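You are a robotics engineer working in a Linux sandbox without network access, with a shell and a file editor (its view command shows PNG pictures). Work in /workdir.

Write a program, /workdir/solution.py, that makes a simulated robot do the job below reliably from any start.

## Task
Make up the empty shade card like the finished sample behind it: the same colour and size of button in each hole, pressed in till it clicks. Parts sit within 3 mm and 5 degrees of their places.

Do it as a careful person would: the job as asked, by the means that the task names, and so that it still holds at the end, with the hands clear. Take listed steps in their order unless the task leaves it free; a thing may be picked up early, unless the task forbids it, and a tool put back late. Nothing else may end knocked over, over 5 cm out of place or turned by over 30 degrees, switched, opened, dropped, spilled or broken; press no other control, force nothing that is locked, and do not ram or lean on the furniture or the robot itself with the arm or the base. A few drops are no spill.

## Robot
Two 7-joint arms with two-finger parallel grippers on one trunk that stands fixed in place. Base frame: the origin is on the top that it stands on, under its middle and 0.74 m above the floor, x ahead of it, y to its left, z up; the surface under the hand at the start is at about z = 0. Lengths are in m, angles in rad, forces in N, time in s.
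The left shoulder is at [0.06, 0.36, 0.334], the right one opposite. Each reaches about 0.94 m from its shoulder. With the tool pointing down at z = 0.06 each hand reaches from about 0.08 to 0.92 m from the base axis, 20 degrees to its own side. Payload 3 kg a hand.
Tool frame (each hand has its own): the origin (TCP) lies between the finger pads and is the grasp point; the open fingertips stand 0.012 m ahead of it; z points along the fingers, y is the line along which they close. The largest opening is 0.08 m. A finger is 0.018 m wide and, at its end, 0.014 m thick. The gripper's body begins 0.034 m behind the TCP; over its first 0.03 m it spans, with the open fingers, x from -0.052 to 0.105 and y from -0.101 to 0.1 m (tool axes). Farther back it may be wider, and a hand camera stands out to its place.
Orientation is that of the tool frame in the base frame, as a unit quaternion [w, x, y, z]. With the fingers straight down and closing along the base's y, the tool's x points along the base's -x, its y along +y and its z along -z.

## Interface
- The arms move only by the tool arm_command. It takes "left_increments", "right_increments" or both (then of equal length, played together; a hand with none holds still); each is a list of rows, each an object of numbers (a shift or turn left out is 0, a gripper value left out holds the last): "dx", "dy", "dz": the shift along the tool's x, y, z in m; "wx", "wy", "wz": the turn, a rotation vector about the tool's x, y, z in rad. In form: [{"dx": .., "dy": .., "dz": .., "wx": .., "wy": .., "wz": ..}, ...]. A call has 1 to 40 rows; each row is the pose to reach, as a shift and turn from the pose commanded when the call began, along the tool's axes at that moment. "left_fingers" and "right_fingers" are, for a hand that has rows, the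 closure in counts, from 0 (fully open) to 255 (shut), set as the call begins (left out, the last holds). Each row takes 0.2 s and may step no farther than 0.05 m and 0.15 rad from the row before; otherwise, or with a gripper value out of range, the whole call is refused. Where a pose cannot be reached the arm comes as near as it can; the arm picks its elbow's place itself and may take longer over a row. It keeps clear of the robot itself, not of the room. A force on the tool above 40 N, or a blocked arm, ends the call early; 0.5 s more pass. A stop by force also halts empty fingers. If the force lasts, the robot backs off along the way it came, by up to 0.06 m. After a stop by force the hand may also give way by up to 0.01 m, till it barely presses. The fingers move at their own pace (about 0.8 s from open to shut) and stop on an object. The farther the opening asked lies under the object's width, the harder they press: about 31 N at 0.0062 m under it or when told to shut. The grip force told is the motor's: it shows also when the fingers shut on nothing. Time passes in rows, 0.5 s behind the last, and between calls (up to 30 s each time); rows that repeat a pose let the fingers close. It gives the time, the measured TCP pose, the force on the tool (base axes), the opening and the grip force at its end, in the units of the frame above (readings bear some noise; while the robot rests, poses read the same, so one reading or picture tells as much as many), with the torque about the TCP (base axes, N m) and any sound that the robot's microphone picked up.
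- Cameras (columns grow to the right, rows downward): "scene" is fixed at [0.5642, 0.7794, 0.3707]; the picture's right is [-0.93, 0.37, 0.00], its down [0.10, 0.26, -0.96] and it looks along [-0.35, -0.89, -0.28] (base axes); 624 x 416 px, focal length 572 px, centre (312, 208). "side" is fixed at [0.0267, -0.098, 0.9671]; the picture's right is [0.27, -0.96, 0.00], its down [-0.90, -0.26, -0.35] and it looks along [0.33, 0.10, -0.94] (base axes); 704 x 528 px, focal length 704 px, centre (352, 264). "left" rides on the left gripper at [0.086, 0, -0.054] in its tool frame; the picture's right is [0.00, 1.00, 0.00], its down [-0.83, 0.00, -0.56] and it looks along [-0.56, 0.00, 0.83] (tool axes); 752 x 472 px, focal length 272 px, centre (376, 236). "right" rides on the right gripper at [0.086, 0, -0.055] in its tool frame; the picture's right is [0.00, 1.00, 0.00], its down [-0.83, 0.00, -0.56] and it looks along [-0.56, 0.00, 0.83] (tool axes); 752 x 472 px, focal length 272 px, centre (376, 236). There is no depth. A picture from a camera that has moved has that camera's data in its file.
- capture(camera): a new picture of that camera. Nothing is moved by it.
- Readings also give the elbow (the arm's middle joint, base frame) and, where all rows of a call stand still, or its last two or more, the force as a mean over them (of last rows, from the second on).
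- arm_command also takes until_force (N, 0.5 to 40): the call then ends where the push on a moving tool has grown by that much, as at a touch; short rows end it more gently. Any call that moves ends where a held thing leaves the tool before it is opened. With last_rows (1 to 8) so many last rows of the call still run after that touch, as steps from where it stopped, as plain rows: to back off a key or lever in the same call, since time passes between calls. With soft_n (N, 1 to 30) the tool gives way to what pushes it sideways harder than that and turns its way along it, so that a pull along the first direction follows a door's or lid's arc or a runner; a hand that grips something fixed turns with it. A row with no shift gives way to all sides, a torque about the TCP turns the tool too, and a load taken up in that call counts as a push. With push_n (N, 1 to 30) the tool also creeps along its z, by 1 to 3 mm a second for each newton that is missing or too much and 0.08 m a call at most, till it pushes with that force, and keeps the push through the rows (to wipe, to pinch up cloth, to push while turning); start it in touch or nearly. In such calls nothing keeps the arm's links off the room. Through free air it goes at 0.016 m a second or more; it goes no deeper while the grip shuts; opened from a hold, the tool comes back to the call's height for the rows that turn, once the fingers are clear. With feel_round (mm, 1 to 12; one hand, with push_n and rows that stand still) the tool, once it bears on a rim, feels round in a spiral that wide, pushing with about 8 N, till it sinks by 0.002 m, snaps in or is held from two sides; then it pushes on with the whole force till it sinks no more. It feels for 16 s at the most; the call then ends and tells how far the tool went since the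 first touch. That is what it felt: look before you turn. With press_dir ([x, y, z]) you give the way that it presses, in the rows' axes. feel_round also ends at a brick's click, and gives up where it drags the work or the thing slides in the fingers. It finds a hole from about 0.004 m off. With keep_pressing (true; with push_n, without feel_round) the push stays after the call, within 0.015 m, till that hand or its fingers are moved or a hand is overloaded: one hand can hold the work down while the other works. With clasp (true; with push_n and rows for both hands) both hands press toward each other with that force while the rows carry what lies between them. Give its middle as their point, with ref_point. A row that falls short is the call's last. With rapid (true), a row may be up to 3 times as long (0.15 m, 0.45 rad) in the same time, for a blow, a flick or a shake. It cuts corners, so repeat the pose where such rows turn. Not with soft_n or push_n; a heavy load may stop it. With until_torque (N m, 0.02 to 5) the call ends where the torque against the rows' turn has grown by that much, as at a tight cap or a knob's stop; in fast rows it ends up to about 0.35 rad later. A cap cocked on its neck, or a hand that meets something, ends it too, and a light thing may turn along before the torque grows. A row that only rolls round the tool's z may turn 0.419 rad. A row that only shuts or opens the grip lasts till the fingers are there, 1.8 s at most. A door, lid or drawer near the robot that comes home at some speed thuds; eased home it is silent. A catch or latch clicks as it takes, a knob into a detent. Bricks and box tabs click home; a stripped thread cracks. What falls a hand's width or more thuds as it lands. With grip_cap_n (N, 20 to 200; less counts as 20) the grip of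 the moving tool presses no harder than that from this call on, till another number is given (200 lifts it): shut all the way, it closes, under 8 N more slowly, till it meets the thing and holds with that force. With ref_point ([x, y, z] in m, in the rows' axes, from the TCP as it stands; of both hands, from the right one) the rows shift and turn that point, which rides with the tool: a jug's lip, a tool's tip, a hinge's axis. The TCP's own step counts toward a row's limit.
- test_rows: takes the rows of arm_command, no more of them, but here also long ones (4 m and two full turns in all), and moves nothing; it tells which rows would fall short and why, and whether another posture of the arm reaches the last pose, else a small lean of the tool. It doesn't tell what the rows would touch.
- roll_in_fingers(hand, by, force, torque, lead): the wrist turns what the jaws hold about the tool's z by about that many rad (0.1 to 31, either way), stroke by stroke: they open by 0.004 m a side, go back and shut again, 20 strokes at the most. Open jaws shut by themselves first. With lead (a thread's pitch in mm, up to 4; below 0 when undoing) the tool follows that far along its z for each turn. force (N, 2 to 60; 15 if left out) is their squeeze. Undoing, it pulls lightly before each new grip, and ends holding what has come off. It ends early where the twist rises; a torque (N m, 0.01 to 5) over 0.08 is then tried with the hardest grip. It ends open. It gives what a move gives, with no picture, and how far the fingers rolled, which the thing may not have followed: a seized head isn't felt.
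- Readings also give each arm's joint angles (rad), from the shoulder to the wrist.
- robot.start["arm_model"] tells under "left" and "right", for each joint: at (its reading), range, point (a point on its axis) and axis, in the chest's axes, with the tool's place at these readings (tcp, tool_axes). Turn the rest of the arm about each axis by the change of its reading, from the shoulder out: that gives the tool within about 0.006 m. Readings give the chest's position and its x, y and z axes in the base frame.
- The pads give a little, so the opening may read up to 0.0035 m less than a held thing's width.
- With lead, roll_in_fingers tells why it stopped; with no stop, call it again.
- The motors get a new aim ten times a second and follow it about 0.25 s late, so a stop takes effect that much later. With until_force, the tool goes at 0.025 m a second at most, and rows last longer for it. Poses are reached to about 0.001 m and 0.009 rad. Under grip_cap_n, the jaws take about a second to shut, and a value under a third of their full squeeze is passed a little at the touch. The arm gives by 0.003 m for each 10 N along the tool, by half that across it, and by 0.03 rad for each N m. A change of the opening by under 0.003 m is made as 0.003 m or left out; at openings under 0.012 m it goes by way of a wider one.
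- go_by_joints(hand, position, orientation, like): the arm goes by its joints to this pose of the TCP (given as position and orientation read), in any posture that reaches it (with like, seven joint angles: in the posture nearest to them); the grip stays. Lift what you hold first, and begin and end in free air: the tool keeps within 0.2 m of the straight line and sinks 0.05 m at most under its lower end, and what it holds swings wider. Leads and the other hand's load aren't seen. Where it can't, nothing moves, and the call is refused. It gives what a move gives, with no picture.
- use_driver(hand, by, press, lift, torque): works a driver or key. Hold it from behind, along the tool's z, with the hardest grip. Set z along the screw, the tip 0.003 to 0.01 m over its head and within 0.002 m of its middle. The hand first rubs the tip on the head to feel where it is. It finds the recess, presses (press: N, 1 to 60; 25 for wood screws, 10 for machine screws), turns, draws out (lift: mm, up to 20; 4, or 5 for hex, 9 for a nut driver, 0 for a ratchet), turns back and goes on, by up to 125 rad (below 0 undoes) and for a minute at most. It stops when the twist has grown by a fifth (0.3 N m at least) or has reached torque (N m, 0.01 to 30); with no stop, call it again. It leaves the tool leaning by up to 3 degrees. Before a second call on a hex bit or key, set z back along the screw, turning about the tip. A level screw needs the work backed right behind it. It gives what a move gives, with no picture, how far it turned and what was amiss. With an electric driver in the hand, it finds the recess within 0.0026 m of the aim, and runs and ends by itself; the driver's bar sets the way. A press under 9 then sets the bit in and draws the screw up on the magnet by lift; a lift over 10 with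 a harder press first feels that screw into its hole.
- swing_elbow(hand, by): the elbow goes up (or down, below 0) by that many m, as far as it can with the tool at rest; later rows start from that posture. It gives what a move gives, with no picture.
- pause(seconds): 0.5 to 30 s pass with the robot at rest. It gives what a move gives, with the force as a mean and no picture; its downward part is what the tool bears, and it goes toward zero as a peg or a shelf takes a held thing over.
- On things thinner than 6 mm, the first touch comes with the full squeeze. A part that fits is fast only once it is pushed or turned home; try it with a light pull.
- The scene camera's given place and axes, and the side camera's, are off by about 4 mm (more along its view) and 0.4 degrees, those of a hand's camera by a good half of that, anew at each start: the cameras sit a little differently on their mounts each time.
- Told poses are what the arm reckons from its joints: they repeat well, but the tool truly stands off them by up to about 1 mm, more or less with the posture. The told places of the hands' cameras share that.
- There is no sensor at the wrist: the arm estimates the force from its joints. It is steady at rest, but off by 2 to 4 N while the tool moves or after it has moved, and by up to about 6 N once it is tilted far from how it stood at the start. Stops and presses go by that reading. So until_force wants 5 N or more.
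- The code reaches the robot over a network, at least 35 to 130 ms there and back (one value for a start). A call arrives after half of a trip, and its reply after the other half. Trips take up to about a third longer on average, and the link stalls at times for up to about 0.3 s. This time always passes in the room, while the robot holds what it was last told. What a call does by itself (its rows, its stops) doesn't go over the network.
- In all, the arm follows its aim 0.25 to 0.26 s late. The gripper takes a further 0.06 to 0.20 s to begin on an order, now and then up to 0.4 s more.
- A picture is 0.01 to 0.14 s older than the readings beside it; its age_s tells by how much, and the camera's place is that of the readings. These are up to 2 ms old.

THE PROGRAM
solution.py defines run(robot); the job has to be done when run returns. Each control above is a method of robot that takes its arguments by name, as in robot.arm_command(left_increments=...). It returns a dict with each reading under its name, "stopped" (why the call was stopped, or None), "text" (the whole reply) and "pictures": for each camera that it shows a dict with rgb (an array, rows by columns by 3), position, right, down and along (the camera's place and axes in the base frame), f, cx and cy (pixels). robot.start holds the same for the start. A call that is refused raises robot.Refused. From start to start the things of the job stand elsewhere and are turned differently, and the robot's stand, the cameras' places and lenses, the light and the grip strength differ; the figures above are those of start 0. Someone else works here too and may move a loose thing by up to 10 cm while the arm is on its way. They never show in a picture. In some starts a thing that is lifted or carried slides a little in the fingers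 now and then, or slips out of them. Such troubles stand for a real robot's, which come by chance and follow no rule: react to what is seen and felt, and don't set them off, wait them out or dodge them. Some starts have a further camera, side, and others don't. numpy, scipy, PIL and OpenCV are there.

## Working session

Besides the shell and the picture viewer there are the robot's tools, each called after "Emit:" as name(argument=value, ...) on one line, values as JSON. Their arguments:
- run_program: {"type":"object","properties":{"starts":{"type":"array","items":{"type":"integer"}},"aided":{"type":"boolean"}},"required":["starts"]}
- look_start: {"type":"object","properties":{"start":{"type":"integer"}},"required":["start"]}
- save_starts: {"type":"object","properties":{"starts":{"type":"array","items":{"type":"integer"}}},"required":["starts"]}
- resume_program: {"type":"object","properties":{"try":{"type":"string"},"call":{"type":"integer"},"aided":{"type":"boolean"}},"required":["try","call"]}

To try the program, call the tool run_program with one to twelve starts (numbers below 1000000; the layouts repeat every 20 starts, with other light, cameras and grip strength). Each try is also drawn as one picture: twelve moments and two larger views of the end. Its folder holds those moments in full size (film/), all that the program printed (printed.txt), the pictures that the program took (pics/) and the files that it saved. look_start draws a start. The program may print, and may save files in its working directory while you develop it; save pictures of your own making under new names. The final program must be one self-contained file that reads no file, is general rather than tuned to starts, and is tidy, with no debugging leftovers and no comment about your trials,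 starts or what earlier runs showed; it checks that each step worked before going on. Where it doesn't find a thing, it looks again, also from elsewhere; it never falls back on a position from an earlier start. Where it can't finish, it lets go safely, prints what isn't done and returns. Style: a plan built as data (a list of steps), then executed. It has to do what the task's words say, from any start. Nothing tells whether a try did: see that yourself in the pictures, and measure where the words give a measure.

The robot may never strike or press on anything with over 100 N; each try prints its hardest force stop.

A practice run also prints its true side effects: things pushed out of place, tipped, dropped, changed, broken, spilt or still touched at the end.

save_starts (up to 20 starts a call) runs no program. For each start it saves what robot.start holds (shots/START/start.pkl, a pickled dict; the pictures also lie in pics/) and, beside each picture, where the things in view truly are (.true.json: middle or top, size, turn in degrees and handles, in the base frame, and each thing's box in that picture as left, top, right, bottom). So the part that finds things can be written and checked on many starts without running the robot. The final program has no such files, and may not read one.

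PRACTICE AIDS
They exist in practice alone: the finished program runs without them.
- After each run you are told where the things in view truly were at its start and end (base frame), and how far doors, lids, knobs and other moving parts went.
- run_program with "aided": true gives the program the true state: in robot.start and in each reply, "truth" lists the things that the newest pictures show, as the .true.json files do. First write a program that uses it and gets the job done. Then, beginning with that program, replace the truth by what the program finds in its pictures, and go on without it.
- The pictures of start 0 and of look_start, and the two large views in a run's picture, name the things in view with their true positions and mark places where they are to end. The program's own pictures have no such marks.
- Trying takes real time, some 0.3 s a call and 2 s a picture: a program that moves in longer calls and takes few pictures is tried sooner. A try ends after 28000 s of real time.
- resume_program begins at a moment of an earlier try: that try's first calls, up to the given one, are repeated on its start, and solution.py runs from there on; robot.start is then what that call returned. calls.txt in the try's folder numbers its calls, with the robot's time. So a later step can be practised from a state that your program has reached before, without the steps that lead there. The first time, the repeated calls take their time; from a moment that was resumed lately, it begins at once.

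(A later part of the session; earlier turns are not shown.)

```bash
cd /workdir && sed -n 1,420p solution.py
```

```text
"""Make up the empty shade card like the finished sample.

The hand cameras are calibrated on the card's eyelets and the sample is read.
For each hole the matching button is then taken from its block, lined up with
the eyelet in one picture, and pressed in until the snap is heard. A dropped
button is searched for and picked up again. A block or card that lies where no
hand has room is slid aside, and put back afterwards.

A thing on the table has a place (x, y, yaw). A hand has a pose (x, y, z, yaw,
lean): at yaw = lean = 0 it points down with its camera on the robot's side,
and a positive lean tips it about its closing axis so that the camera rises.
"""
import re
from collections import Counter
from contextlib import suppress
from dataclasses import dataclass, field, replace
from functools import cached_property, lru_cache
from itertools import islice, permutations, product

import cv2
import numpy as np
from scipy.optimize import least_squares
from scipy.spatial.transform import Rotation

# The buttons. A button's origin is the middle of its head's underside.
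SIZES = {"small": 0.018, "medium": 0.023, "large": 0.028}
HEAD, DOME, CHAMFER, DOME_SHARE = 0.008, 0.010, 0.0009, 0.79
SHANK, SHANK_RADIUS = 0.007, 0.0028
PROUD = 0.001  # how high a button stands in its hole until it snaps
# Hue and its spread in degrees, and the least saturation.
COLOURS = {"pink": (333, 19, 0.30), "teal": (168, 26, 0.33),
           "purple": (262, 24, 0.20), "orange": (27, 12, 0.64)}

# The cards, with the header along +y. Cells count row by row from the header.
CARD_HALF, CARD_TOP = np.array([0.110, 0.095]), 0.014
PITCH = np.array([0.048, 0.047])
CELLS = np.array([(-0.066, 0.0305) + PITCH * (column, -row)
                  for row in range(3) for column in range(4)])
HEADER = np.array(list(product(np.linspace(-0.095, 0.095, 14), np.linspace(0.065, 0.086, 5))))
EYELET_RADIUS, BORE_RADIUS, COUNTERSINK = 0.0063, 0.0028, 0.00127
SAMPLE_LEAN, SAMPLE_MIDDLE, SAMPLE_TOP = np.radians(60), 0.099, 0.184
SAMPLE_FRONT, SAMPLE_BACK = -0.065, 0.088

# The wooden blocks that the buttons stand in.
BLOCK_HALF, BLOCK_TOP = np.array([0.105, 0.050]), 0.012
SOCKETS = np.array(list(product((-0.084, -0.028, 0.028, 0.084), (-0.029, 0.029))))

# The robot.
FULL_OPENING, FINGERTIP, FINGER_THICKNESS, PAD_GIVE = 0.08, 0.012, 0.014, 0.0015
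SHOULDERS = {"left": np.array([0.06, 0.36]), "right": np.array([0.06, -0.36])}
UP = np.array([0.0, 0.0, 1.0])


class Trouble(Exception):
    """A step did not work; the message tells what was seen or felt."""


class OutOfReach(Trouble):
    """There is no clear way for a hand to a place."""


# ---------------------------------------------------------------- geometry

def wrap(angle):
    return (angle + np.pi) % (2 * np.pi) - np.pi


def length(vectors):
    return np.linalg.norm(vectors, axis=-1)


def bearing(vector):
    return np.arctan2(vector[1], vector[0])


def heading(angle):
    return np.stack([np.cos(angle), np.sin(angle)], axis=-1)


def circle(count):
    return heading(np.arange(count) * 2 * np.pi / count)


def turn(axes, *angles):
    return Rotation.from_euler(axes, angles if len(angles) > 1 else angles[0]).as_matrix()


def cheapest_first(options):
    """Options that begin with their cost, sorted, without the impossible ones."""
    return sorted((option for option in options if option[0] < np.inf), key=lambda option: option[0])


def lifted(xy, z):
    xy = np.asarray(xy, float)
    return np.concatenate([xy, np.broadcast_to(z, xy.shape[:-1])[..., None]], axis=-1)


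def to_base(place, xy):
    c, s = heading(place[2])
    return np.asarray(xy) @ np.array([[c, s], [-s, c]]) + place[:2]


def to_local(place, xy):
    c, s = heading(place[2])
    return (np.asarray(xy)[..., :2] - place[:2]) @ np.array([[c, -s], [s, c]])


def outside(place, half, xy):
    """How far points lie outside a rectangle (negative inside)."""
    return (np.abs(to_local(place, xy)) - half).max(axis=-1)


def lattice(*ranges):
    return np.stack(np.meshgrid(*ranges, indexing="ij"), axis=-1)


def box_points(low, high, step):
    sides = [np.linspace(a, b, int(np.ceil(abs(b - a) / step)) + 1) for a, b in zip(low, high)]
    return lattice(*sides).reshape(-1, len(sides))


def fit_place(local, seen):
    """The place that best carries local points onto seen ones."""
    a, b = local - local.mean(0), seen - seen.mean(0)
    yaw = np.arctan2((a[:, 0] * b[:, 1] - a[:, 1] * b[:, 0]).sum(), (a * b).sum())
    return np.r_[seen.mean(0) - to_base(np.r_[0, 0, yaw], local.mean(0)), yaw]


def tool_axes(pose):
    return turn("ZY", pose[3], pose[4] + np.pi)


def finger_boxes(opening):
    """Pads, necks and roots of both fingers, as corner pairs in tool axes."""
    inner = opening / 2
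    parts = [(0.009, 0.0, FINGER_THICKNESS, FINGERTIP, -0.008),
             (0.010, 0.008, 0.027, -0.008, -0.026),
             (0.011, 0.011, 0.028, -0.026, -0.045)]
    return [((-half, side * (inner + near), front), (half, side * (inner + far), back))
            for half, near, far, front, back in parts for side in (1, -1)]


@lru_cache
def hand_points(opening):
    """Points that fill the fingers, the gripper's body and its camera."""
    body = [((-0.032, -0.103, -0.034), (0.032, 0.103, -0.11)),
            ((-0.052, -0.025, -0.034), (0.105, 0.025, -0.08)),
            ((-0.055, -0.055, -0.11), (0.055, 0.055, -0.22))]
    return np.vstack([box_points(*box, 0.005) for box in finger_boxes(opening)]
                     + [box_points(*box, 0.016) for box in body])


def button_points(diameter, shank=False):
    """Points whose convex hull is a button, in its own axes."""
    radius = diameter / 2
    rings = [(radius - CHAMFER, 0.0), (radius, CHAMFER), (radius, HEAD - CHAMFER),
             (radius - CHAMFER, HEAD), (0.3 * radius, DOME - 0.0003)]
    if shank:
        rings += [(SHANK_RADIUS, CHAMFER - SHANK), (SHANK_RADIUS - CHAMFER, -SHANK)]
    return np.vstack([lifted(circle(64) * r, z) for r, z in rings])


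def nearest_size(diameter):
    return min(SIZES, key=lambda name: abs(SIZES[name] - diameter))


# ------------------------------------------------------------------ seeing

OUTWARD = circle(40)
EDGE_GLOSS = 0.35  # pixels of a glossy button's outline that mirror its surroundings
TABLE_STEP = 0.001
TABLE = lattice(np.arange(0.0, 0.70, TABLE_STEP), np.arange(-0.52, 0.52, TABLE_STEP))


@dataclass(eq=False)
class Blob:
    """A patch of button colour; extent is its reach along each OUTWARD direction."""
    colour: str
    centre: np.ndarray
    extent: np.ndarray
    area: float


@dataclass(eq=False)
class Button:
    """A loose button; its diameter is a guess until the fingers have measured it."""
    colour: str
    diameter: float
    origin: np.ndarray
    measured: bool = False
    axis: np.ndarray = field(default_factory=UP.copy)

    @property
    def middle(self):
        return self.origin + self.axis * HEAD / 2

    @property
    def tilt(self):
        return np.arctan2(length(self.axis[:2]), self.axis[2])

    @property
    def size(self):
        return nearest_size(self.diameter)

    @property
    def kind(self):
        return self.size, self.colour


class View:
    """A hand camera's picture; mount corrects the camera's told place and axes."""

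    def __init__(self, picture, mount, in_the_way=()):
        self.picture = picture
        self.focal = picture["f"]
        self.middle = np.array([picture["cx"], picture["cy"]]) - 0.5
        self.set_mount(mount)
        self.hidden = np.ones(picture["rgb"].shape[:2], np.uint8)
        self.hidden[2:-2, 2:-2] = 0
        for points in in_the_way:
            hull = cv2.convexHull(np.round(self.project(points)).astype(np.int32))
            cv2.fillConvexPoly(self.hidden, hull, 1)
            cv2.polylines(self.hidden, [hull], True, 1, 7)

    def set_mount(self, mount):
        told = np.stack([self.picture[key] for key in ("right", "down", "along")], axis=1)
        self.position = self.picture["position"] + told @ mount[:3]
        self.axes = told @ Rotation.from_rotvec(mount[3:6]).as_matrix()
        return self

    def project(self, points):
        local = (points - self.position) @ self.axes
        return self.middle + self.focal * local[..., :2] / np.maximum(local[..., 2:], 0.005)

    def ray(self, pixels):
        return lifted((pixels - self.middle) / self.focal, 1.0) @ self.axes.T

    def at_height(self, pixels, z):
        ray = self.ray(pixels)
        return self.position + ray * (z - self.position[2]) / np.minimum(ray[..., 2:], -1e-3)

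    def read(self, image, pixels):
        """An image's values at fractional pixels, zero beyond its border."""
        grid = np.atleast_2d(pixels).astype(np.float32)
        grid = grid.reshape(-1, grid.shape[-2], 2)
        values = cv2.remap(image, grid, None, cv2.INTER_LINEAR)
        return values.reshape(pixels.shape[:-1] + image.shape[2:])

    def covers(self, mask, points):
        return self.read(mask.astype(np.float32), self.project(points)) > 0.5

    def shows(self, points):
        return self.covers(self.hidden == 0, points)

    def shows_disc(self, centre, radius):
        return self.shows(centre + lifted(np.vstack([circle(12) * radius, (0, 0)]), 0.0)).all()

    @cached_property
    def rgb(self):
        """The picture from 0 to 1, white-balanced on its brighter part."""
        rgb = np.asarray(self.picture["rgb"], np.float32) / 255
        pixels = rgb[::4, ::4].reshape(-1, 3) + 1e-3
        level = pixels.min(axis=1)
        low, high = np.percentile(level, (60, 90))
        pale = pixels[(level >= low) & (level <= high)]
        white = np.median(pale / pale.mean(axis=1, keepdims=True), axis=0)
        return rgb / np.clip(white, 0.85, 1.15)

    @cached_property
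    def hsv(self):
        """Hue, saturation and value; where the red is overexposed, yellow counts as orange."""
        h, s, v = cv2.split(cv2.cvtColor(cv2.GaussianBlur(self.rgb, (0, 0), 0.6), cv2.COLOR_RGB2HSV))
        h[(np.asarray(self.picture["rgb"])[..., 0] > 245) & (h > 33) & (h < 58)] = 33
        return h, s, v

    def tinted(self, hue, spread, saturation):
        h, s, v = self.hsv
        return (np.abs((h - hue + 180) % 360 - 180) < spread) & (s > saturation) & (s * v > 0.04)

    @cached_property
    def masks(self):
        return {name: self.tinted(*shade) & (self.hidden == 0) for name, shade in COLOURS.items()}

    @cached_property
    def wood(self):
        return self.tinted(32, 20, 0.22) & ~self.masks["orange"]

    @cached_property
    def navy(self):
        return self.tinted(220, 30, 0.15)

    @cached_property
    def blobs(self):
        return [blob for colour, mask in self.masks.items() for blob in self.patches(colour, mask)]

    @cached_property
    def pale_blobs(self):
        """The patches with their parts that shade or glare has dulled."""
        masks = {colour: self.tinted(hue, spread + 3, max(0.2, 0.55 * saturation)) & (self.hidden == 0)
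                 for colour, (hue, spread, saturation) in COLOURS.items()}
        return [blob for colour, mask in masks.items() for blob in self.patches(colour, mask)]

    def fullest_blob(self, spot, colours=COLOURS):
        """The largest patch at a spot that is no larger than a button, or None."""
        metre = self.focal / ((spot - self.position) @ self.axes[:, 2])
        near = [blob for blob in self.blobs + self.pale_blobs
                if blob.colour in colours and blob.area < (0.036 * metre) ** 2
                and length(blob.centre - self.project(spot)) < 0.018 * metre]
        return max(near, key=lambda blob: blob.area, default=None)

    def patches(self, colour, mask):
        mask = cv2.morphologyEx(mask.astype(np.uint8), cv2.MORPH_OPEN, disc(1))
        mask = cv2.morphologyEx(mask, cv2.MORPH_CLOSE, disc(2))
        for outline in cv2.findContours(mask, cv2.RETR_EXTERNAL, cv2.CHAIN_APPROX_NONE)[0]:
            hull = cv2.convexHull(outline)
            m = cv2.moments(hull)
            if m["m00"] > 30 and cv2.contourArea(outline) > 0.45 * m["m00"]:
                centre = np.array([m["m10"], m["m01"]]) / m["m00"]
                yield Blob(colour, centre, self.edge_extent(hull[:, 0]), m["m00"])

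    def edge_extent(self, hull):
        """Refine a hull's extent to where the colour is half way to its surroundings'."""
        reach = hull @ OUTWARD.T
        weights = np.exp(2 * (reach - reach.max(axis=0)))
        tips = weights.T @ hull / weights.sum(axis=0)[:, None]
        steps = np.arange(5.0, -4.0, -0.25)
        lines = tips[:, None] + steps[:, None] * OUTWARD[:, None]
        sideways = OUTWARD[:, None, ::-1] * (1, -1)
        colours = np.mean([self.read(self.rgb, lines + k * sideways) for k in (-1, 0, 1)], axis=0)
        ground = colours[:, steps > 3.4].mean(axis=1, keepdims=True) + 0.01
        ground /= length(ground)[..., None]
        unlike = length(colours - (colours * ground).sum(axis=2, keepdims=True) * ground)
        half = np.median(unlike[:, steps < -0.5], axis=1, keepdims=True) / 2
        edge = steps[((unlike >= half) & (steps < 3.4)).argmax(axis=1)] + 0.125
        return (tips * OUTWARD).sum(axis=1) + edge

    @cached_property
    def edges(self):
        """Edge directions as doubled-angle vectors, long where an edge stands out."""
        level = cv2.GaussianBlur(np.log(self.rgb + 0.05), (0, 0), 0.6)
        du, dv = (cv2.Scharr(level, -1, *order, scale=1 / 32) for order in ((1, 0), (0, 1)))
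        vectors = np.dstack([(du ** 2 - dv ** 2).mean(axis=2), (2 * du * dv).mean(axis=2)])
        nearby = cv2.dilate(length(vectors), disc(2))
        return vectors / (nearby + 0.02 ** 2)[..., None]

    def extent(self, points):
        return (self.project(points) @ OUTWARD.T).max(axis=0)


def disc(radius):
    return cv2.getStructuringElement(cv2.MORPH_ELLIPSE, (2 * radius + 1,) * 2)


def peak_offset(before, peak, after):
    return np.clip(0.5 * (before - after) / np.minimum(before - 2 * peak + after, -1e-9), -1, 1)


def find_dark_disc(view, xy, z, radius, search):
    """How clearly a level disc shows darker than its surroundings near a point, and its middle."""
    step, half = 0.00025, 30
    slack = round(search / step)
    offsets = lattice(*[np.arange(-half - slack, half + slack + 1) * step] * 2)
    patch = view.read(view.rgb, view.project(lifted(xy + offsets, z)))
    slope = np.dstack(np.gradient(cv2.GaussianBlur(np.log(patch[..., 2] + 0.03), (0, 0), 1.2)))
    slope /= (cv2.dilate(length(slope), disc(3)) + 0.015)[..., None]
    spokes = offsets[slack:-slack, slack:-slack]
    rim = np.exp(-((length(spokes) - radius) / 0.0004) ** 2)
    outward = spokes / radius * (rim / rim.sum())[..., None]
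    score = cv2.matchTemplate(slope, outward.astype(np.float32), cv2.TM_CCORR)
    i, j = np.unravel_index(score.argmax(), score.shape)
    if min(i, j) == 0 or max(i, j) == 2 * slack:
        return 0.0, xy
    shift = (i + peak_offset(*score[i - 1:i + 2, j]), j + peak_offset(*score[i, j - 1:j + 2]))
    return score[i, j], xy + (np.array(shift) - slack) * step


def find_eyelet(view, xy, search):
    """The middle of the eyelet near a point, by its brass ring or, in glare, its bore; or None."""
    if view.shows_disc(lifted(xy, CARD_TOP), 0.009):
        for depth, radius, least in ((0.0, EYELET_RADIUS, 0.55), (COUNTERSINK, BORE_RADIUS, 0.42)):
            score, middle = find_dark_disc(view, xy, CARD_TOP - depth, radius, search)
            if score > least:
                return middle
    return None


def find_eyelets(view, card, search=0.005):
    found = {cell: find_eyelet(view, xy, search) for cell, xy in enumerate(to_base(card, CELLS))}
    return {cell: xy for cell, xy in found.items() if xy is not None}


def fit_on_plane(view, blob, origin, axes):
    """Origin, diameter and misfit (m) of a button that stands on a known plane."""
    def misfit(x):
        points = origin + (button_points(x[2]) + (x[0], x[1], 0)) @ axes.T
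        return view.extent(points) - EDGE_GLOSS - blob.extent

    fit = least_squares(misfit, [0.0, 0.0, SIZES["medium"]], x_scale=0.001, max_nfev=8)
    pixel = length(origin - view.position) / view.focal
    return origin + axes[:, :2] @ fit.x[:2], fit.x[2], fit.fun.std() * pixel


def standing_buttons(view, z, near=None, within=np.inf):
    """The fully shown buttons, taken to stand upright on a surface at height z."""
    found = []
    for blob in view.blobs:
        guess = lifted(view.at_height(blob.centre, z + HEAD / 2)[:2], z)
        if length(guess - view.position) > 0.55:
            continue
        if near is not None and length(guess[:2] - near[:2]) > within:
            continue
        origin, diameter, misfit = fit_on_plane(view, blob, guess, np.eye(3))
        if (0.011 < diameter < 0.033 and misfit < 0.0015
                and view.shows_disc(origin + UP * HEAD / 2, diameter / 2 + 0.001)):
            found.append(Button(blob.colour, diameter, origin))
    return found


def match_rims(view, origin, axes, diameter, slack):
    """Slide a button's outline and rims over the picture's edges, by slack pixels.
```

Emit:
run_program(starts=[5037,5038,5039,5040,5041,5042,5043,5044,5045,5046])

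```text
start 5037: the program ran to its end; ended at 254 s after 224 calls; force stops 1, the hardest at 40 N; side effects: none; picture: runs/029_start5037/film.png
truly, at the start (base frame, m): empty shade card middle [0.288, -0.051, 0.007], turned -94.0 degrees; large teal button middle [0.258, 0.216, 0.014], turned 76.0 degrees; medium orange button middle [0.313, 0.202, 0.014], turned 76.0 degrees; large purple button middle [0.367, 0.188, 0.014], turned 76.0 degrees; small purple button middle [0.421, 0.174, 0.014], turned 76.0 degrees; medium pink button middle [0.244, 0.16, 0.014], turned 76.0 degrees; large pink button middle [0.352, 0.132, 0.014], turned 76.0 degrees; medium purple button middle [0.407, 0.118, 0.014], turned 76.0 degrees; medium teal button middle [0.354, -0.215, 0.014], turned 88.0 degrees; small pink button middle [0.521, -0.222, 0.014], turned 88.0 degrees; small teal button middle [0.351, -0.273, 0.014], turned 88.0 degrees; large orange button middle [0.407, -0.276, 0.014], turned 88.0 degrees; small orange button middle [0.463, -0.278, 0.014], turned 88.0 degrees; orange button pot middle [0.455, -0.39, 0.021], turned -90.0 degrees; small black button middle [0.465, -0.22, 0.014], turned 88.0 degrees; button block middle [0.436, -0.248, 0.006], turned -92.0 degrees
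truly, at the end (base frame, m): empty shade card middle [0.288, -0.052, 0.007], turned -95.0 degrees; large teal button middle [0.226, -0.029, 0.016], turned 59.0 degrees; medium orange button middle [0.265, -0.128, 0.016], turned 49.0 degrees; large purple button middle [0.222, -0.077, 0.016], turned 52.0 degrees; small purple button middle [0.316, -0.084, 0.016], turned 42.0 degrees; medium pink button middle [0.276, 0.015, 0.016], turned 56.0 degrees; large pink button middle [0.23, 0.019, 0.016], turned 50.0 degrees; medium purple button middle [0.269, -0.08, 0.016], turned 54.0 degrees; medium teal button middle [0.273, -0.033, 0.016], turned 89.0 degrees; small pink button middle [0.323, 0.011, 0.016], turned 86.0 degrees; small teal button middle [0.319, -0.036, 0.016], turned 95.0 degrees; large orange button middle [0.218, -0.125, 0.016], turned 94.0 degrees; small orange button middle [0.312, -0.132, 0.016], turned 82.0 degrees
All twelve buttons clicked home.

start 5038: the program ran to its end; ended at 273 s after 234 calls; force stops 0; side effects: none; picture: runs/029_start5038/film.png
truly, at the start (base frame, m): empty shade card middle [0.341, -0.066, 0.007], turned -84.0 degrees; large teal button middle [0.32, 0.202, 0.014], turned 104.0 degrees; medium orange button middle [0.374, 0.216, 0.014], turned 104.0 degrees; large purple button middle [0.429, 0.229, 0.014], turned 104.0 degrees; small purple button middle [0.483, 0.242, 0.014], turned 104.0 degrees; medium pink button middle [0.334, 0.146, 0.014], turned 104.0 degrees; large pink button middle [0.443, 0.173, 0.014], turned 104.0 degrees; medium purple button middle [0.497, 0.186, 0.014], turned 104.0 degrees; medium teal button middle [0.184, -0.259, 0.014], turned 89.0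 degrees; small pink button middle [0.352, -0.262, 0.014], turned 89.0 degrees; small teal button middle [0.183, -0.317, 0.014], turned 89.0 degrees; large orange button middle [0.239, -0.318, 0.014], turned 89.0 degrees; small orange button middle [0.295, -0.319, 0.014], turned 89.0 degrees; orange button pot middle [0.455, -0.39, 0.021], turned -90.0 degrees; leaflet middle [0.629, -0.58, 0.133], turned -90.0 degrees; finished sample card middle [0.585, -0.067, 0.091], turned -81.0 degrees
truly, at the end (base frame, m): empty shade card middle [0.342, -0.066, 0.007], turned -84.0 degrees; large teal button middle [0.276, -0.054, 0.016], turned 73.0 degrees; medium orange button middle [0.333, -0.145, 0.016], turned 84.0 degrees; large purple button middle [0.281, -0.102, 0.016], turned 59.0 degrees; small purple button middle [0.375, -0.093, 0.016], turned 64.0 degrees; medium pink button middle [0.318, -0.002, 0.016], turned 97.0 degrees; large pink button middle [0.272, -0.006, 0.016], turned 69.0 degrees; medium purple button middle [0.328, -0.097, 0.016], turned 82.0 degrees; medium teal button middle [0.323, -0.05, 0.016], turned -146.0 degrees; small pink button middle [0.365, 0.003, 0.016], turned 104.0 degrees; small teal button middle [0.37, -0.045, 0.016], turned 178.0 degrees; large orange button middle [0.286, -0.15, 0.016], turned -159.0 degrees; small orange button middle [0.379, -0.141, 0.016], turned 110.0 degrees
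All twelve buttons clicked home.

start 5039: the program ran to its end; ended at 258 s after 220 calls; force stops 0; side effects: none; picture: runs/029_start5039/film.png
truly, at the start (base frame, m): empty shade card middle [0.292, -0.065, 0.007], turned 81.0 degrees; large teal button middle [0.219, 0.184, 0.014], turned 97.0 degrees; medium orange button middle [0.275, 0.191, 0.014], turned 97.0 degrees; large purple button middle [0.33, 0.198, 0.014], turned 97.0 degrees; small purple button middle [0.386, 0.205, 0.014], turned 97.0 degrees; medium pink button middle [0.227, 0.126, 0.014], turned 97.0 degrees; large pink button middle [0.338, 0.141, 0.014], turned 97.0 degrees; medium purple button middle [0.393, 0.148, 0.014], turned 97.0 degrees; medium teal button middle [0.34, -0.238, 0.014], turned 84.0 degrees; small pink button middle [0.507, -0.256, 0.014], turned 84.0 degrees; small teal button middle [0.334, -0.295, 0.014], turned 84.0 degrees; large orange button middle [0.389, -0.302, 0.014], turned 84.0 degrees; small orange button middle [0.445, -0.308, 0.014], turned 84.0 degrees; leaflet middle [0.629, -0.58, 0.133], turned -90.0 degrees; orange button pot middle [0.455, -0.39, 0.021], turned -90.0 degrees; small black button middle [0.451, -0.25, 0.014], turned 84.0 degrees
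truly, at the end (base frame, m): empty shade card middle [0.291, -0.065, 0.007], turned 81.0 degrees; large teal button middle [0.352, -0.093, 0.016], turned 88.0 degrees; medium orange button middle [0.321, 0.009, 0.016], turned 82.0 degrees; large purple button middle [0.359, -0.046, 0.016], turned 71.0 degrees; small purple button middle [0.267, -0.031, 0.016], turned 61.0 degrees; medium pink button middle [0.298, -0.133, 0.016], turned 88.0 degrees; large pink button middle [0.344, -0.14, 0.016], turned 75.0 degrees; medium purple button middle [0.313, -0.038, 0.016], turned 72.0 degrees; medium teal button middle [0.305, -0.085, 0.016], turned 87.0 degrees; small pink button middle [0.251, -0.125, 0.016], turned 72.0 degrees; small teal button middle [0.259, -0.078, 0.016], turned 86.0 degrees; large orange button middle [0.367, 0.002, 0.016], turned 106.0 degrees; small orange button middle [0.274, 0.017, 0.016], turned 137.0 degrees
All twelve buttons clicked home.

start 5040: the program ran to its end; ended at 237 s after 205 calls; force stops 0; side effects: none; picture: runs/029_start5040/film.png
truly, at the start (base frame, m): empty shade card middle [0.296, -0.039, 0.007], turned -94.0 degrees; large teal button middle [0.306, 0.259, 0.014], turned 67.0 degrees; medium orange button middle [0.357, 0.237, 0.014], turned 67.0 degrees; large purple button middle [0.408, 0.214, 0.014], turned 67.0 degrees; small purple button middle [0.46, 0.192, 0.014], turned 67.0 degrees; medium pink button middle [0.283, 0.205, 0.014], turned 67.0 degrees; large pink button middle [0.386, 0.161, 0.014], turned 67.0 degrees; medium purple button middle [0.437, 0.139, 0.014], turned 67.0 degrees; medium teal button middle [0.2, -0.208, 0.014], turned 76.0 degrees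; small pink button middle [0.363, -0.248, 0.014], turned 76.0 degrees; small teal button middle [0.186, -0.264, 0.014], turned 76.0 degrees; large orange button middle [0.24, -0.278, 0.014], turned 76.0 degrees; small orange button middle [0.295, -0.291, 0.014], turned 76.0 degrees; orange button pot middle [0.455, -0.39, 0.021], turned -90.0 degrees; finished sample card middle [0.556, -0.082, 0.091], turned -99.0 degrees; teal button pot middle [0.37, -0.39, 0.021], turned -90.0 degrees
truly, at the end (base frame, m): empty shade card middle [0.297, -0.037, 0.007], turned -94.0 degrees; large teal button middle [0.235, -0.015, 0.016], turned 53.0 degrees; medium orange button middle [0.276, -0.114, 0.016], turned 31.0 degrees; large purple button middle [0.232, -0.063, 0.016], turned 39.0 degrees; small purple button middle [0.325, -0.069, 0.016], turned 31.0 degrees; medium pink button middle [0.284, 0.03, 0.016], turned 49.0 degrees; large pink button middle [0.237, 0.032, 0.016], turned 37.0 degrees; medium purple button middle [0.279, -0.066, 0.016], turned 44.0 degrees; medium teal button middle [0.281, -0.018, 0.016], turned 179.0 degrees; small pink button middle [0.331, 0.027, 0.016], turned 54.0 degrees; small teal button middle [0.328, -0.021, 0.016], turned 169.0 degrees; large orange button middle [0.229, -0.111, 0.016], turned 149.0 degrees; small orange button middle [0.322, -0.117, 0.016], turned 85.0 degrees
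All twelve buttons clicked home.

start 5041: the program ran to its end; ended at 252 s after 211 calls; force stops 0; side effects: none; picture: runs/029_start5041/film.png
truly, at the start (base frame, m): empty shade card middle [0.287, -0.004, 0.007], turned -79.0 degrees; large teal button middle [0.255, 0.248, 0.014], turned 91.0 degrees; medium orange button middle [0.311, 0.25, 0.014], turned 91.0 degrees; large purple button middle [0.367, 0.251, 0.014], turned 91.0 degrees; small purple button middle [0.423, 0.252, 0.014], turned 91.0 degrees; medium pink button middle [0.256, 0.19, 0.014], turned 91.0 degrees; large pink button middle [0.368, 0.193, 0.014], turned 91.0 degrees; medium purple button middle [0.424, 0.194, 0.014], turned 91.0 degrees; medium teal button middle [0.24, -0.176, 0.014], turned 87.0 degrees; small pink button middle [0.408, -0.184, 0.014], turned 87.0 degrees; small teal button middle [0.238, -0.234, 0.014], turned 87.0 degrees; large orange button middle [0.294, -0.237, 0.014], turned 87.0 degrees; small orange button middle [0.35, -0.239, 0.014], turned 87.0 degrees; finished sample card middle [0.581, 0.061, 0.091], turned -64.0 degrees; small black button middle [0.352, -0.181, 0.014], turned 87.0 degrees; orange button pot middle [0.455, -0.34, 0.021], turned -90.0 degrees
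truly, at the end (base frame, m): empty shade card middle [0.286, -0.003, 0.007], turned -79.0 degrees; large teal button middle [0.22, 0.003, 0.016], turned 34.0 degrees; medium orange button middle [0.284, -0.083, 0.016], turned 78.0 degrees; large purple button middle [0.229, -0.045, 0.016], turned 43.0 degrees; small purple button middle [0.321, -0.026, 0.016], turned 52.0 degrees; medium pink button middle [0.256, 0.059, 0.016], turned 86.0 degrees; large pink button middle [0.21, 0.05, 0.016], turned 81.0 degrees; medium purple button middle [0.275, -0.035, 0.016], turned 55.0 degrees; medium teal button middle [0.266, 0.012, 0.016], turned 99.0 degrees; small pink button middle [0.302, 0.068, 0.016], turned 95.0 degrees; small teal button middle [0.312, 0.021, 0.016], turned 142.0 degrees; large orange button middle [0.238, -0.092, 0.016], turned 88.0 degrees; small orange button middle [0.33, -0.073, 0.016], turned 93.0 degrees
All twelve buttons clicked home.

start 5042: the program ran to its end; ended at 243 s after 208 calls; force stops 0; side effects: none; picture: runs/029_start5042/film.png
truly, at the start (base frame, m): empty shade card middle [0.269, -0.046, 0.007], turned -165.0 degrees; large teal button middle [0.271, 0.262, 0.014], turned 65.0 degrees; medium orange button middle [0.322, 0.238, 0.014], turned 65.0 degrees; large purple button middle [0.373, 0.214, 0.014], turned 65.0 degrees; small purple button middle [0.423, 0.19, 0.014], turned 65.0 degrees; medium pink button middle [0.247, 0.209, 0.014], turned 65.0 degrees; large pink button middle [0.348, 0.161, 0.014], turned 65.0 degrees; medium purple button middle [0.398, 0.137, 0.014], turned 65.0 degrees; medium teal button middle [0.246, -0.24, 0.014], turned 86.0 degrees; small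 pink button middle [0.413, -0.251, 0.014], turned 86.0 degrees; small teal button middle [0.242, -0.297, 0.014], turned 86.0 degrees; large orange button middle [0.297, -0.301, 0.014], turned 86.0 degrees; small orange button middle [0.353, -0.305, 0.014], turned 86.0 degrees; finished sample card middle [0.571, -0.013, 0.091], turned -80.0 degrees; small black button middle [0.357, -0.247, 0.014], turned 86.0 degrees; orange button pot middle [0.455, -0.39, 0.021], turned -90.0 degrees
truly, at the end (base frame, m): empty shade card middle [0.269, -0.045, 0.007], turned -165.0 degrees; large teal button middle [0.27, 0.021, 0.016], turned 54.0 degrees; medium orange button middle [0.19, -0.049, 0.016], turned -78.0 degrees; large purple button middle [0.224, 0.009, 0.016], turned 33.0 degrees; small purple button middle [0.248, -0.082, 0.016], turned 23.0 degrees; medium pink button middle [0.329, -0.012, 0.016], turned 40.0 degrees; large pink button middle [0.316, 0.034, 0.016], turned 47.0 degrees; medium purple button middle [0.236, -0.037, 0.016], turned 32.0 degrees; medium teal button middle [0.282, -0.024, 0.016], turned 133.0 degrees; small pink button middle [0.341, -0.057, 0.016], turned 90.0 degrees; small teal button middle [0.294, -0.069, 0.016], turned 176.0 degrees; large orange button middle [0.177, -0.004, 0.016], turned -11.0 degrees; small orange button middle [0.202, -0.095, 0.016], turned -24.0 degrees
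All twelve buttons clicked home.

start 5043: the program ran to its end; ended at 259 s after 222 calls; force stops 0; side effects: none; picture: runs/029_start5043/film.png
truly, at the start (base frame, m): empty shade card middle [0.315, -0.052, 0.007], turned 98.0 degrees; large teal button middle [0.214, 0.2, 0.014], turned 82.0 degrees; medium orange button middle [0.269, 0.192, 0.014], turned 82.0 degrees; large purple button middle [0.325, 0.184, 0.014], turned 82.0 degrees; small purple button middle [0.38, 0.176, 0.014], turned 82.0 degrees; medium pink button middle [0.206, 0.142, 0.014], turned 82.0 degrees; large pink button middle [0.317, 0.127, 0.014], turned 82.0 degrees; medium purple button middle [0.372, 0.119, 0.014], turned 82.0 degrees; medium teal button middle [0.346, -0.236, 0.014], turned 85.0 degrees; small pink button middle [0.513, -0.251, 0.014], turned 85.0 degrees; small teal button middle [0.341, -0.294, 0.014], turned 85.0 degrees; large orange button middle [0.396, -0.299, 0.014], turned 85.0 degrees; small orange button middle [0.452, -0.304, 0.014], turned 85.0 degrees; small black button middle [0.458, -0.246, 0.014], turned 85.0 degrees; large black button middle [0.402, -0.241, 0.014], turned 85.0 degrees; button block middle [0.427, -0.273, 0.006], turned -95.0 degrees
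truly, at the end (base frame, m): empty shade card middle [0.316, -0.054, 0.007], turned 99.0 degrees; large teal button middle [0.382, -0.062, 0.016], turned 32.0 degrees; medium orange button middle [0.321, 0.025, 0.016], turned 67.0 degrees; large purple button middle [0.375, -0.015, 0.016], turned 67.0 degrees; small purple button middle [0.282, -0.029, 0.016], turned 51.0 degrees; medium pink button middle [0.343, -0.117, 0.016], turned 51.0 degrees; large pink button middle [0.39, -0.11, 0.016], turned 87.0 degrees; medium purple button middle [0.329, -0.022, 0.016], turned 74.0 degrees; medium teal button middle [0.336, -0.069, 0.016], turned 92.0 degrees; small pink button middle [0.297, -0.124, 0.016], turned 83.0 degrees; small teal button middle [0.289, -0.077, 0.016], turned 89.0 degrees; large orange button middle [0.368, 0.033, 0.016], turned 110.0 degrees; small orange button middle [0.275, 0.018, 0.016], turned 120.0 degrees
All twelve buttons clicked home.

start 5044: the program ran to its end; ended at 240 s after 203 calls; force stops 0; side effects: none; picture: runs/029_start5044/film.png
truly, at the start (base frame, m): empty shade card middle [0.353, -0.052, 0.007], turned -92.0 degrees; large teal button middle [0.223, 0.18, 0.014], turned 114.0 degrees; medium orange button middle [0.274, 0.203, 0.014], turned 114.0 degrees; large purple button middle [0.325, 0.226, 0.014], turned 114.0 degrees; small purple button middle [0.376, 0.248, 0.014], turned 114.0 degrees; medium pink button middle [0.247, 0.127, 0.014], turned 114.0 degrees; large pink button middle [0.349, 0.173, 0.014], turned 114.0 degrees; medium purple button middle [0.4, 0.196, 0.014], turned 114.0 degrees; medium teal button middle [0.314, -0.213, 0.014], turned 92.0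 degrees; small pink button middle [0.482, -0.207, 0.014], turned 92.0 degrees; small teal button middle [0.317, -0.271, 0.014], turned 92.0 degrees; large orange button middle [0.372, -0.269, 0.014], turned 92.0 degrees; small orange button middle [0.428, -0.267, 0.014], turned 92.0 degrees; finished sample card middle [0.57, 0.009, 0.091], turned -78.0 degrees; leaflet middle [0.629, -0.58, 0.133], turned -90.0 degrees; orange button pot middle [0.455, -0.39, 0.021], turned -90.0 degrees
truly, at the end (base frame, m): empty shade card middle [0.353, -0.053, 0.007], turned -92.0 degrees; large teal button middle [0.29, -0.033, 0.016], turned 111.0 degrees; medium orange button middle [0.333, -0.131, 0.016], turned 82.0 degrees; large purple button middle [0.288, -0.081, 0.016], turned 79.0 degrees; small purple button middle [0.382, -0.085, 0.016], turned 79.0 degrees; medium pink button middle [0.339, 0.013, 0.016], turned 115.0 degrees; large pink button middle [0.292, 0.015, 0.016], turned 91.0 degrees; medium purple button middle [0.335, -0.083, 0.016], turned 82.0 degrees; medium teal button middle [0.337, -0.035, 0.016], turned 103.0 degrees; small pink button middle [0.386, 0.011, 0.016], turned 150.0 degrees; small teal button middle [0.384, -0.037, 0.016], turned 127.0 degrees; large orange button middle [0.286, -0.129, 0.016], turned 90.0 degrees; small orange button middle [0.38, -0.133, 0.016], turned 94.0 degrees
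All twelve buttons clicked home.

start 5045: the program ran to its end; ended at 271 s after 219 calls; force stops 0; side effects: none; picture: runs/029_start5045/film.png
truly, at the start (base frame, m): empty shade card middle [0.263, -0.071, 0.007], turned -90.0 degrees; large teal button middle [0.143, 0.151, 0.014], turned 101.0 degrees; medium orange button middle [0.198, 0.162, 0.014], turned 101.0 degrees; large purple button middle [0.253, 0.172, 0.014], turned 101.0 degrees; small purple button middle [0.308, 0.183, 0.014], turned 101.0 degrees; medium pink button middle [0.154, 0.094, 0.014], turned 101.0 degrees; large pink button middle [0.264, 0.116, 0.014], turned 101.0 degrees; medium purple button middle [0.319, 0.126, 0.014], turned 101.0 degrees; medium teal button middle [0.266, -0.245, 0.014], turned 96.0 degrees; small pink button middle [0.433, -0.226, 0.014], turned 96.0 degrees; small teal button middle [0.273, -0.303, 0.014], turned 96.0 degrees; large orange button middle [0.329, -0.296, 0.014], turned 96.0 degrees; small orange button middle [0.384, -0.29, 0.014], turned 96.0 degrees; finished sample card middle [0.529, -0.058, 0.091], turned -97.0 degrees; orange button pot middle [0.405, -0.39, 0.021], turned -90.0 degrees; small black button middle [0.378, -0.233, 0.014], turned 96.0 degrees
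truly, at the end (base frame, m): empty shade card middle [0.263, -0.073, 0.007], turned -90.0 degrees; large teal button middle [0.199, -0.055, 0.016], turned 137.0 degrees; medium orange button middle [0.246, -0.151, 0.016], turned 75.0 degrees; large purple button middle [0.199, -0.103, 0.016], turned 85.0 degrees; small purple button middle [0.293, -0.103, 0.016], turned 76.0 degrees; medium pink button middle [0.246, -0.007, 0.016], turned -174.0 degrees; large pink button middle [0.199, -0.007, 0.016], turned 107.0 degrees; medium purple button middle [0.246, -0.103, 0.016], turned 76.0 degrees; medium teal button middle [0.246, -0.055, 0.016], turned 94.0 degrees; small pink button middle [0.293, -0.007, 0.016], turned 133.0 degrees; small teal button middle [0.293, -0.055, 0.016], turned 159.0 degrees; large orange button middle [0.199, -0.151, 0.016], turned 90.0 degrees; small orange button middle [0.293, -0.151, 0.016], turned 95.0 degrees
fill: the left hand did not arrive: stopped in row 17 (left hand): the arm was blocked (arm near the robot's body); the commanded pose is now the measured one
All twelve buttons clicked home.

start 5046: the program ran to its end; ended at 290 s after 256 calls; force stops 0; side effects: none; picture: runs/029_start5046/film.png
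truly, at the start (base frame, m): empty shade card middle [0.298, -0.038, 0.007], turned -91.0 degrees; large teal button middle [0.295, 0.223, 0.014], turned 79.0 degrees; medium orange button middle [0.35, 0.212, 0.014], turned 79.0 degrees; large purple button middle [0.405, 0.201, 0.014], turned 79.0 degrees; small purple button middle [0.46, 0.191, 0.014], turned 79.0 degrees; medium pink button middle [0.284, 0.166, 0.014], turned 79.0 degrees; large pink button middle [0.394, 0.144, 0.014], turned 79.0 degrees; medium purple button middle [0.449, 0.134, 0.014], turned 79.0 degrees; medium teal button middle [0.157, -0.214, 0.014], turned 99.0 degrees; small pink button middle [0.323, -0.189, 0.014], turned 99.0 degrees; small teal button middle [0.166, -0.271, 0.014], turned 99.0 degrees; large orange button middle [0.221, -0.263, 0.014], turned 99.0 degrees; small orange button middle [0.276, -0.254, 0.014], turned 99.0 degrees; orange button pot middle [0.455, -0.39, 0.021], turned -90.0 degrees; finished sample card middle [0.566, -0.108, 0.091], turned -97.0 degrees; teal button pot middle [0.37, -0.39, 0.021], turned -90.0 degrees
truly, at the end (base frame, m): empty shade card middle [0.299, -0.04, 0.007], turned -91.0 degrees; large teal button middle [0.235, -0.021, 0.016], turned 44.0 degrees; medium orange button middle [0.281, -0.118, 0.016], turned 49.0 degrees; large purple button middle [0.234, -0.069, 0.016], turned 35.0 degrees; small purple button middle [0.328, -0.07, 0.016], turned 43.0 degrees; medium pink button middle [0.282, 0.026, 0.016], turned 65.0 degrees; large pink button middle [0.235, 0.027, 0.016], turned 50.0 degrees; medium purple button middle [0.281, -0.07, 0.016], turned 55.0 degrees; medium teal button middle [0.282, -0.022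, 0.016], turned 170.0 degrees; small pink button middle [0.329, 0.026, 0.016], turned 112.0 degrees; small teal button middle [0.329, -0.022, 0.016], turned 159.0 degrees; large orange button middle [0.234, -0.117, 0.016], turned 173.0 degrees; small orange button middle [0.328, -0.118, 0.016], turned 108.0 degrees
fill: the button slipped out of the fingers
All twelve buttons clicked home.
```

```bash
cd /workdir && ls runs/029_start5045; grep -n -i "block\|stopp" runs/029_start5045/calls.txt | cut -c1-400; echo ---; grep -n -i "stopp\|force" runs/029_start5037/calls.txt | cut -c1-300 | head -20; echo ---; sed -n 1,12p runs/029_start5045/calls.txt | cut -c1-250
```

```text
calls.txt
film
film.png
pics
printed.txt
solution.py
---
---
1 2.8 s arm_command
2 5.3 s arm_command
3 8.1 s arm_command
4 8.3 s capture
5 9.1 s test_rows
6 10.9 s arm_command
7 11.1 s capture
8 11.4 s test_rows
9 13.4 s arm_command
10 13.6 s capture
11 14.3 s test_rows
12 16.4 s arm_command
```

View /workdir/runs/029_start5045/film.png

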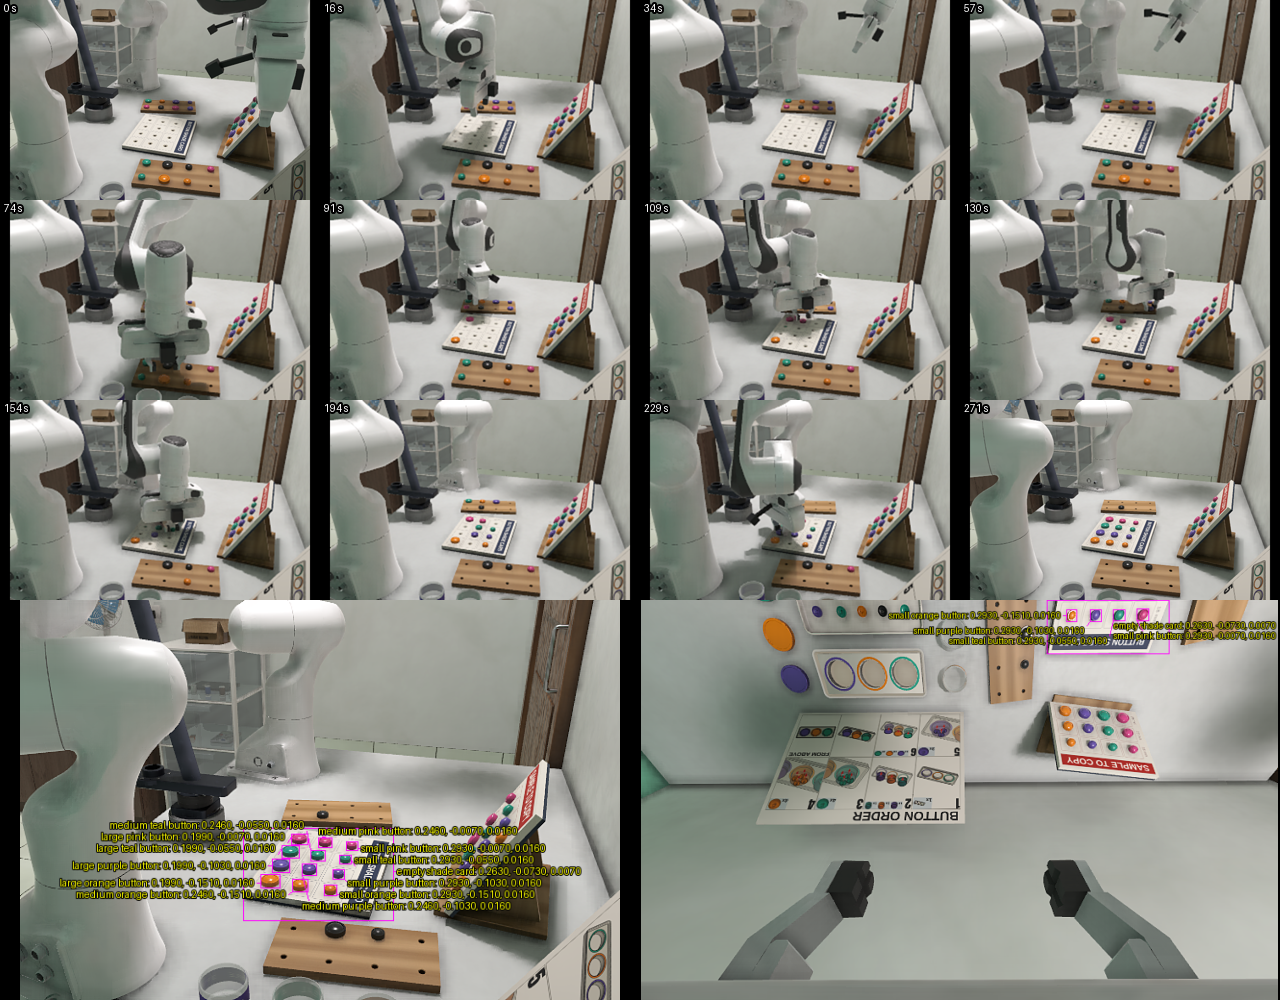

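```bash
cd /workdir && grep -n "^class \|^def \|    def " solution.py | sed -n 50,200p
```

```text
346:    def extent(self, points):
350:def disc(radius):
354:def peak_offset(before, peak, after):
358:def find_dark_disc(view, xy, z, radius, search):
377:def find_eyelet(view, xy, search):
387:def find_eyelets(view, card, search=0.005):
392:def fit_on_plane(view, blob, origin, axes):
394:    def misfit(x):
403:def standing_buttons(view, z, near=None, within=np.inf):
419:def match_rims(view, origin, axes, diameter, slack):
439:def groove_share(view, origin, axes, diameter):
447:def measure_button(view, expected):
464:def low_patches(first, second, colour):
475:def fit_stray(views, colour, spot):
481:    def frame(x):
485:    def misfit(x):
506:def dark_spots(view):
519:def header_share(view, card):
526:def find_card(view):
547:def fit_mount(views, card):
549:    def misfit(x, sightings):
569:def find_blocks(view):
592:def socket_is_empty(view, xy):
597:def socket_is_dark(view, xy):
604:def bare_table(view):
612:def sample_face(place):
617:def on_sample(place, xy, height=0.0):
622:def find_sample(view):
631:    def gaps(x):
649:def read_sample_cells(view, place):
669:class Load:
679:def between(start, waypoints, step, turn_step):
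690:def raised(pose, by):
694:def backed(pose, by):
699:def shifted(pose, ahead, aside):
704:def pose_at(point, offset, yaw, lean):
710:def at_least(pose, z):
714:class Arm:
717:    def __init__(self, robot, name, sounds):
727:    def note(self, reply):
736:    def rows(self, poses):
747:    def can_follow(self, waypoints):
757:    def move(self, *waypoints, opening=None, step=0.04, **options):
772:    def follow_aim(self, poses, stopped):
774:        def twist_from(pose):
788:    def go(self, *waypoints, **options):
799:    def gripped_size(self):
805:    def let_go(self):
809:    def load_frame(self):
814:    def look(self, leave_out=()):
838:def hand_at(pose, opening):
842:def toward_hub(pose, z):
848:def dragged(slab, half, pin, shift):
859:class Bench:
862:    def __init__(self):
870:    def hole(self, cell):
873:    def open_cells(self):
876:    def slabs(self):
881:    def slab_nearest(self, spot):
884:    def buttons(self):
889:    def note(self, view):
898:    def note_stray(self, button):
913:    def note_blocks(self, view):
915:        def among(buttons, socket):
935:    def note_drag(self, pin, shift):
944:    def button_for(self, cell):
950:    def lacking(self):
955:    def ground(self, points):
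960:    def tall_gap(self, points):
973:    def cramping(self, spots):
977:    def button_gap(self, points, apart_from):
985:    def cluttered(self, xy):
993:    def overhang(self, pose):
997:    def awkwardness(self, arm, pose, opening, origin):
1012:    def poses_for(self, arm, origin, offset, lean, opening):
1018:    def toppled_grips(self, arm, button):
1033:    def open_spots(self, arm):
1035:        def room_in(free):
1046:    def drags(self, spots, shoulders):
1054:        def roomy(place):
1060:        def cost(pin, shift):
1078:    def routes(self, arm, goal, opening):
1080:        def gap(pose):
1106:def mirrored(pose, side):
1110:class Job:
1113:    def __init__(self, robot):
1120:    def name(self, cell):
1125:    def park(self, arm):
1132:    def clear_hands(self):
1136:    def engage(self, arm):
1144:    def travel(self, arm, goals, hover=0.0, opening=None):
1160:    def change_cost(self, arm):
1165:    def overviews(self, arm):
1174:    def survey(self, hand):
1181:    def take_stock(self):
1187:    def revisit(self, spot):
1195:    def sample_views(self, arm):
1211:    def locate_sample(self, hand):
1215:    def read_sample(self, hand):
1225:    def calibrate(self, hand):
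1244:    def shows_filled(self, view, cell):
1248:    def card_eyelets(self, view):
1264:    def examine(self, colour, spot):
1279:    def search(self, cell):
1297:    def inspect(self):
1311:    def ways_to_take(self, button, cell=None):
1324:    def play(self, button):
1327:    def approach(self, button, cell=None):
1344:    def grip(self, pose, opening):
1350:    def grip_standing(self, button, pose):
1359:    def fetch(self, cell, button):
1380:    def fetch_toppled(self, cell, button):
1399:    def fetch_upturned(self, cell, button):
1412:    def take_up(self, load):
1419:    def hand_over(self):
1443:    def draw(self, handle, shift):
1456:    def make_room(self, spots, shoulders):
1467:    def put_things_back(self):
1482:    def set_down(self):
1496:    def measure_load(self, view):
1507:    def line_up(self, cell):
1525:    def snapped(self):
1528:    def insert(self, cell):
1549:    def press_home(self, cell, button):
1562:    def fill(self, cell):
1588:    def empty_hand(self):
1602:class Step:
1621:def work_plan(job):
1623:    def rank(cell):
1635:def carry_out(job, step, refused):
1646:def run(robot):
```

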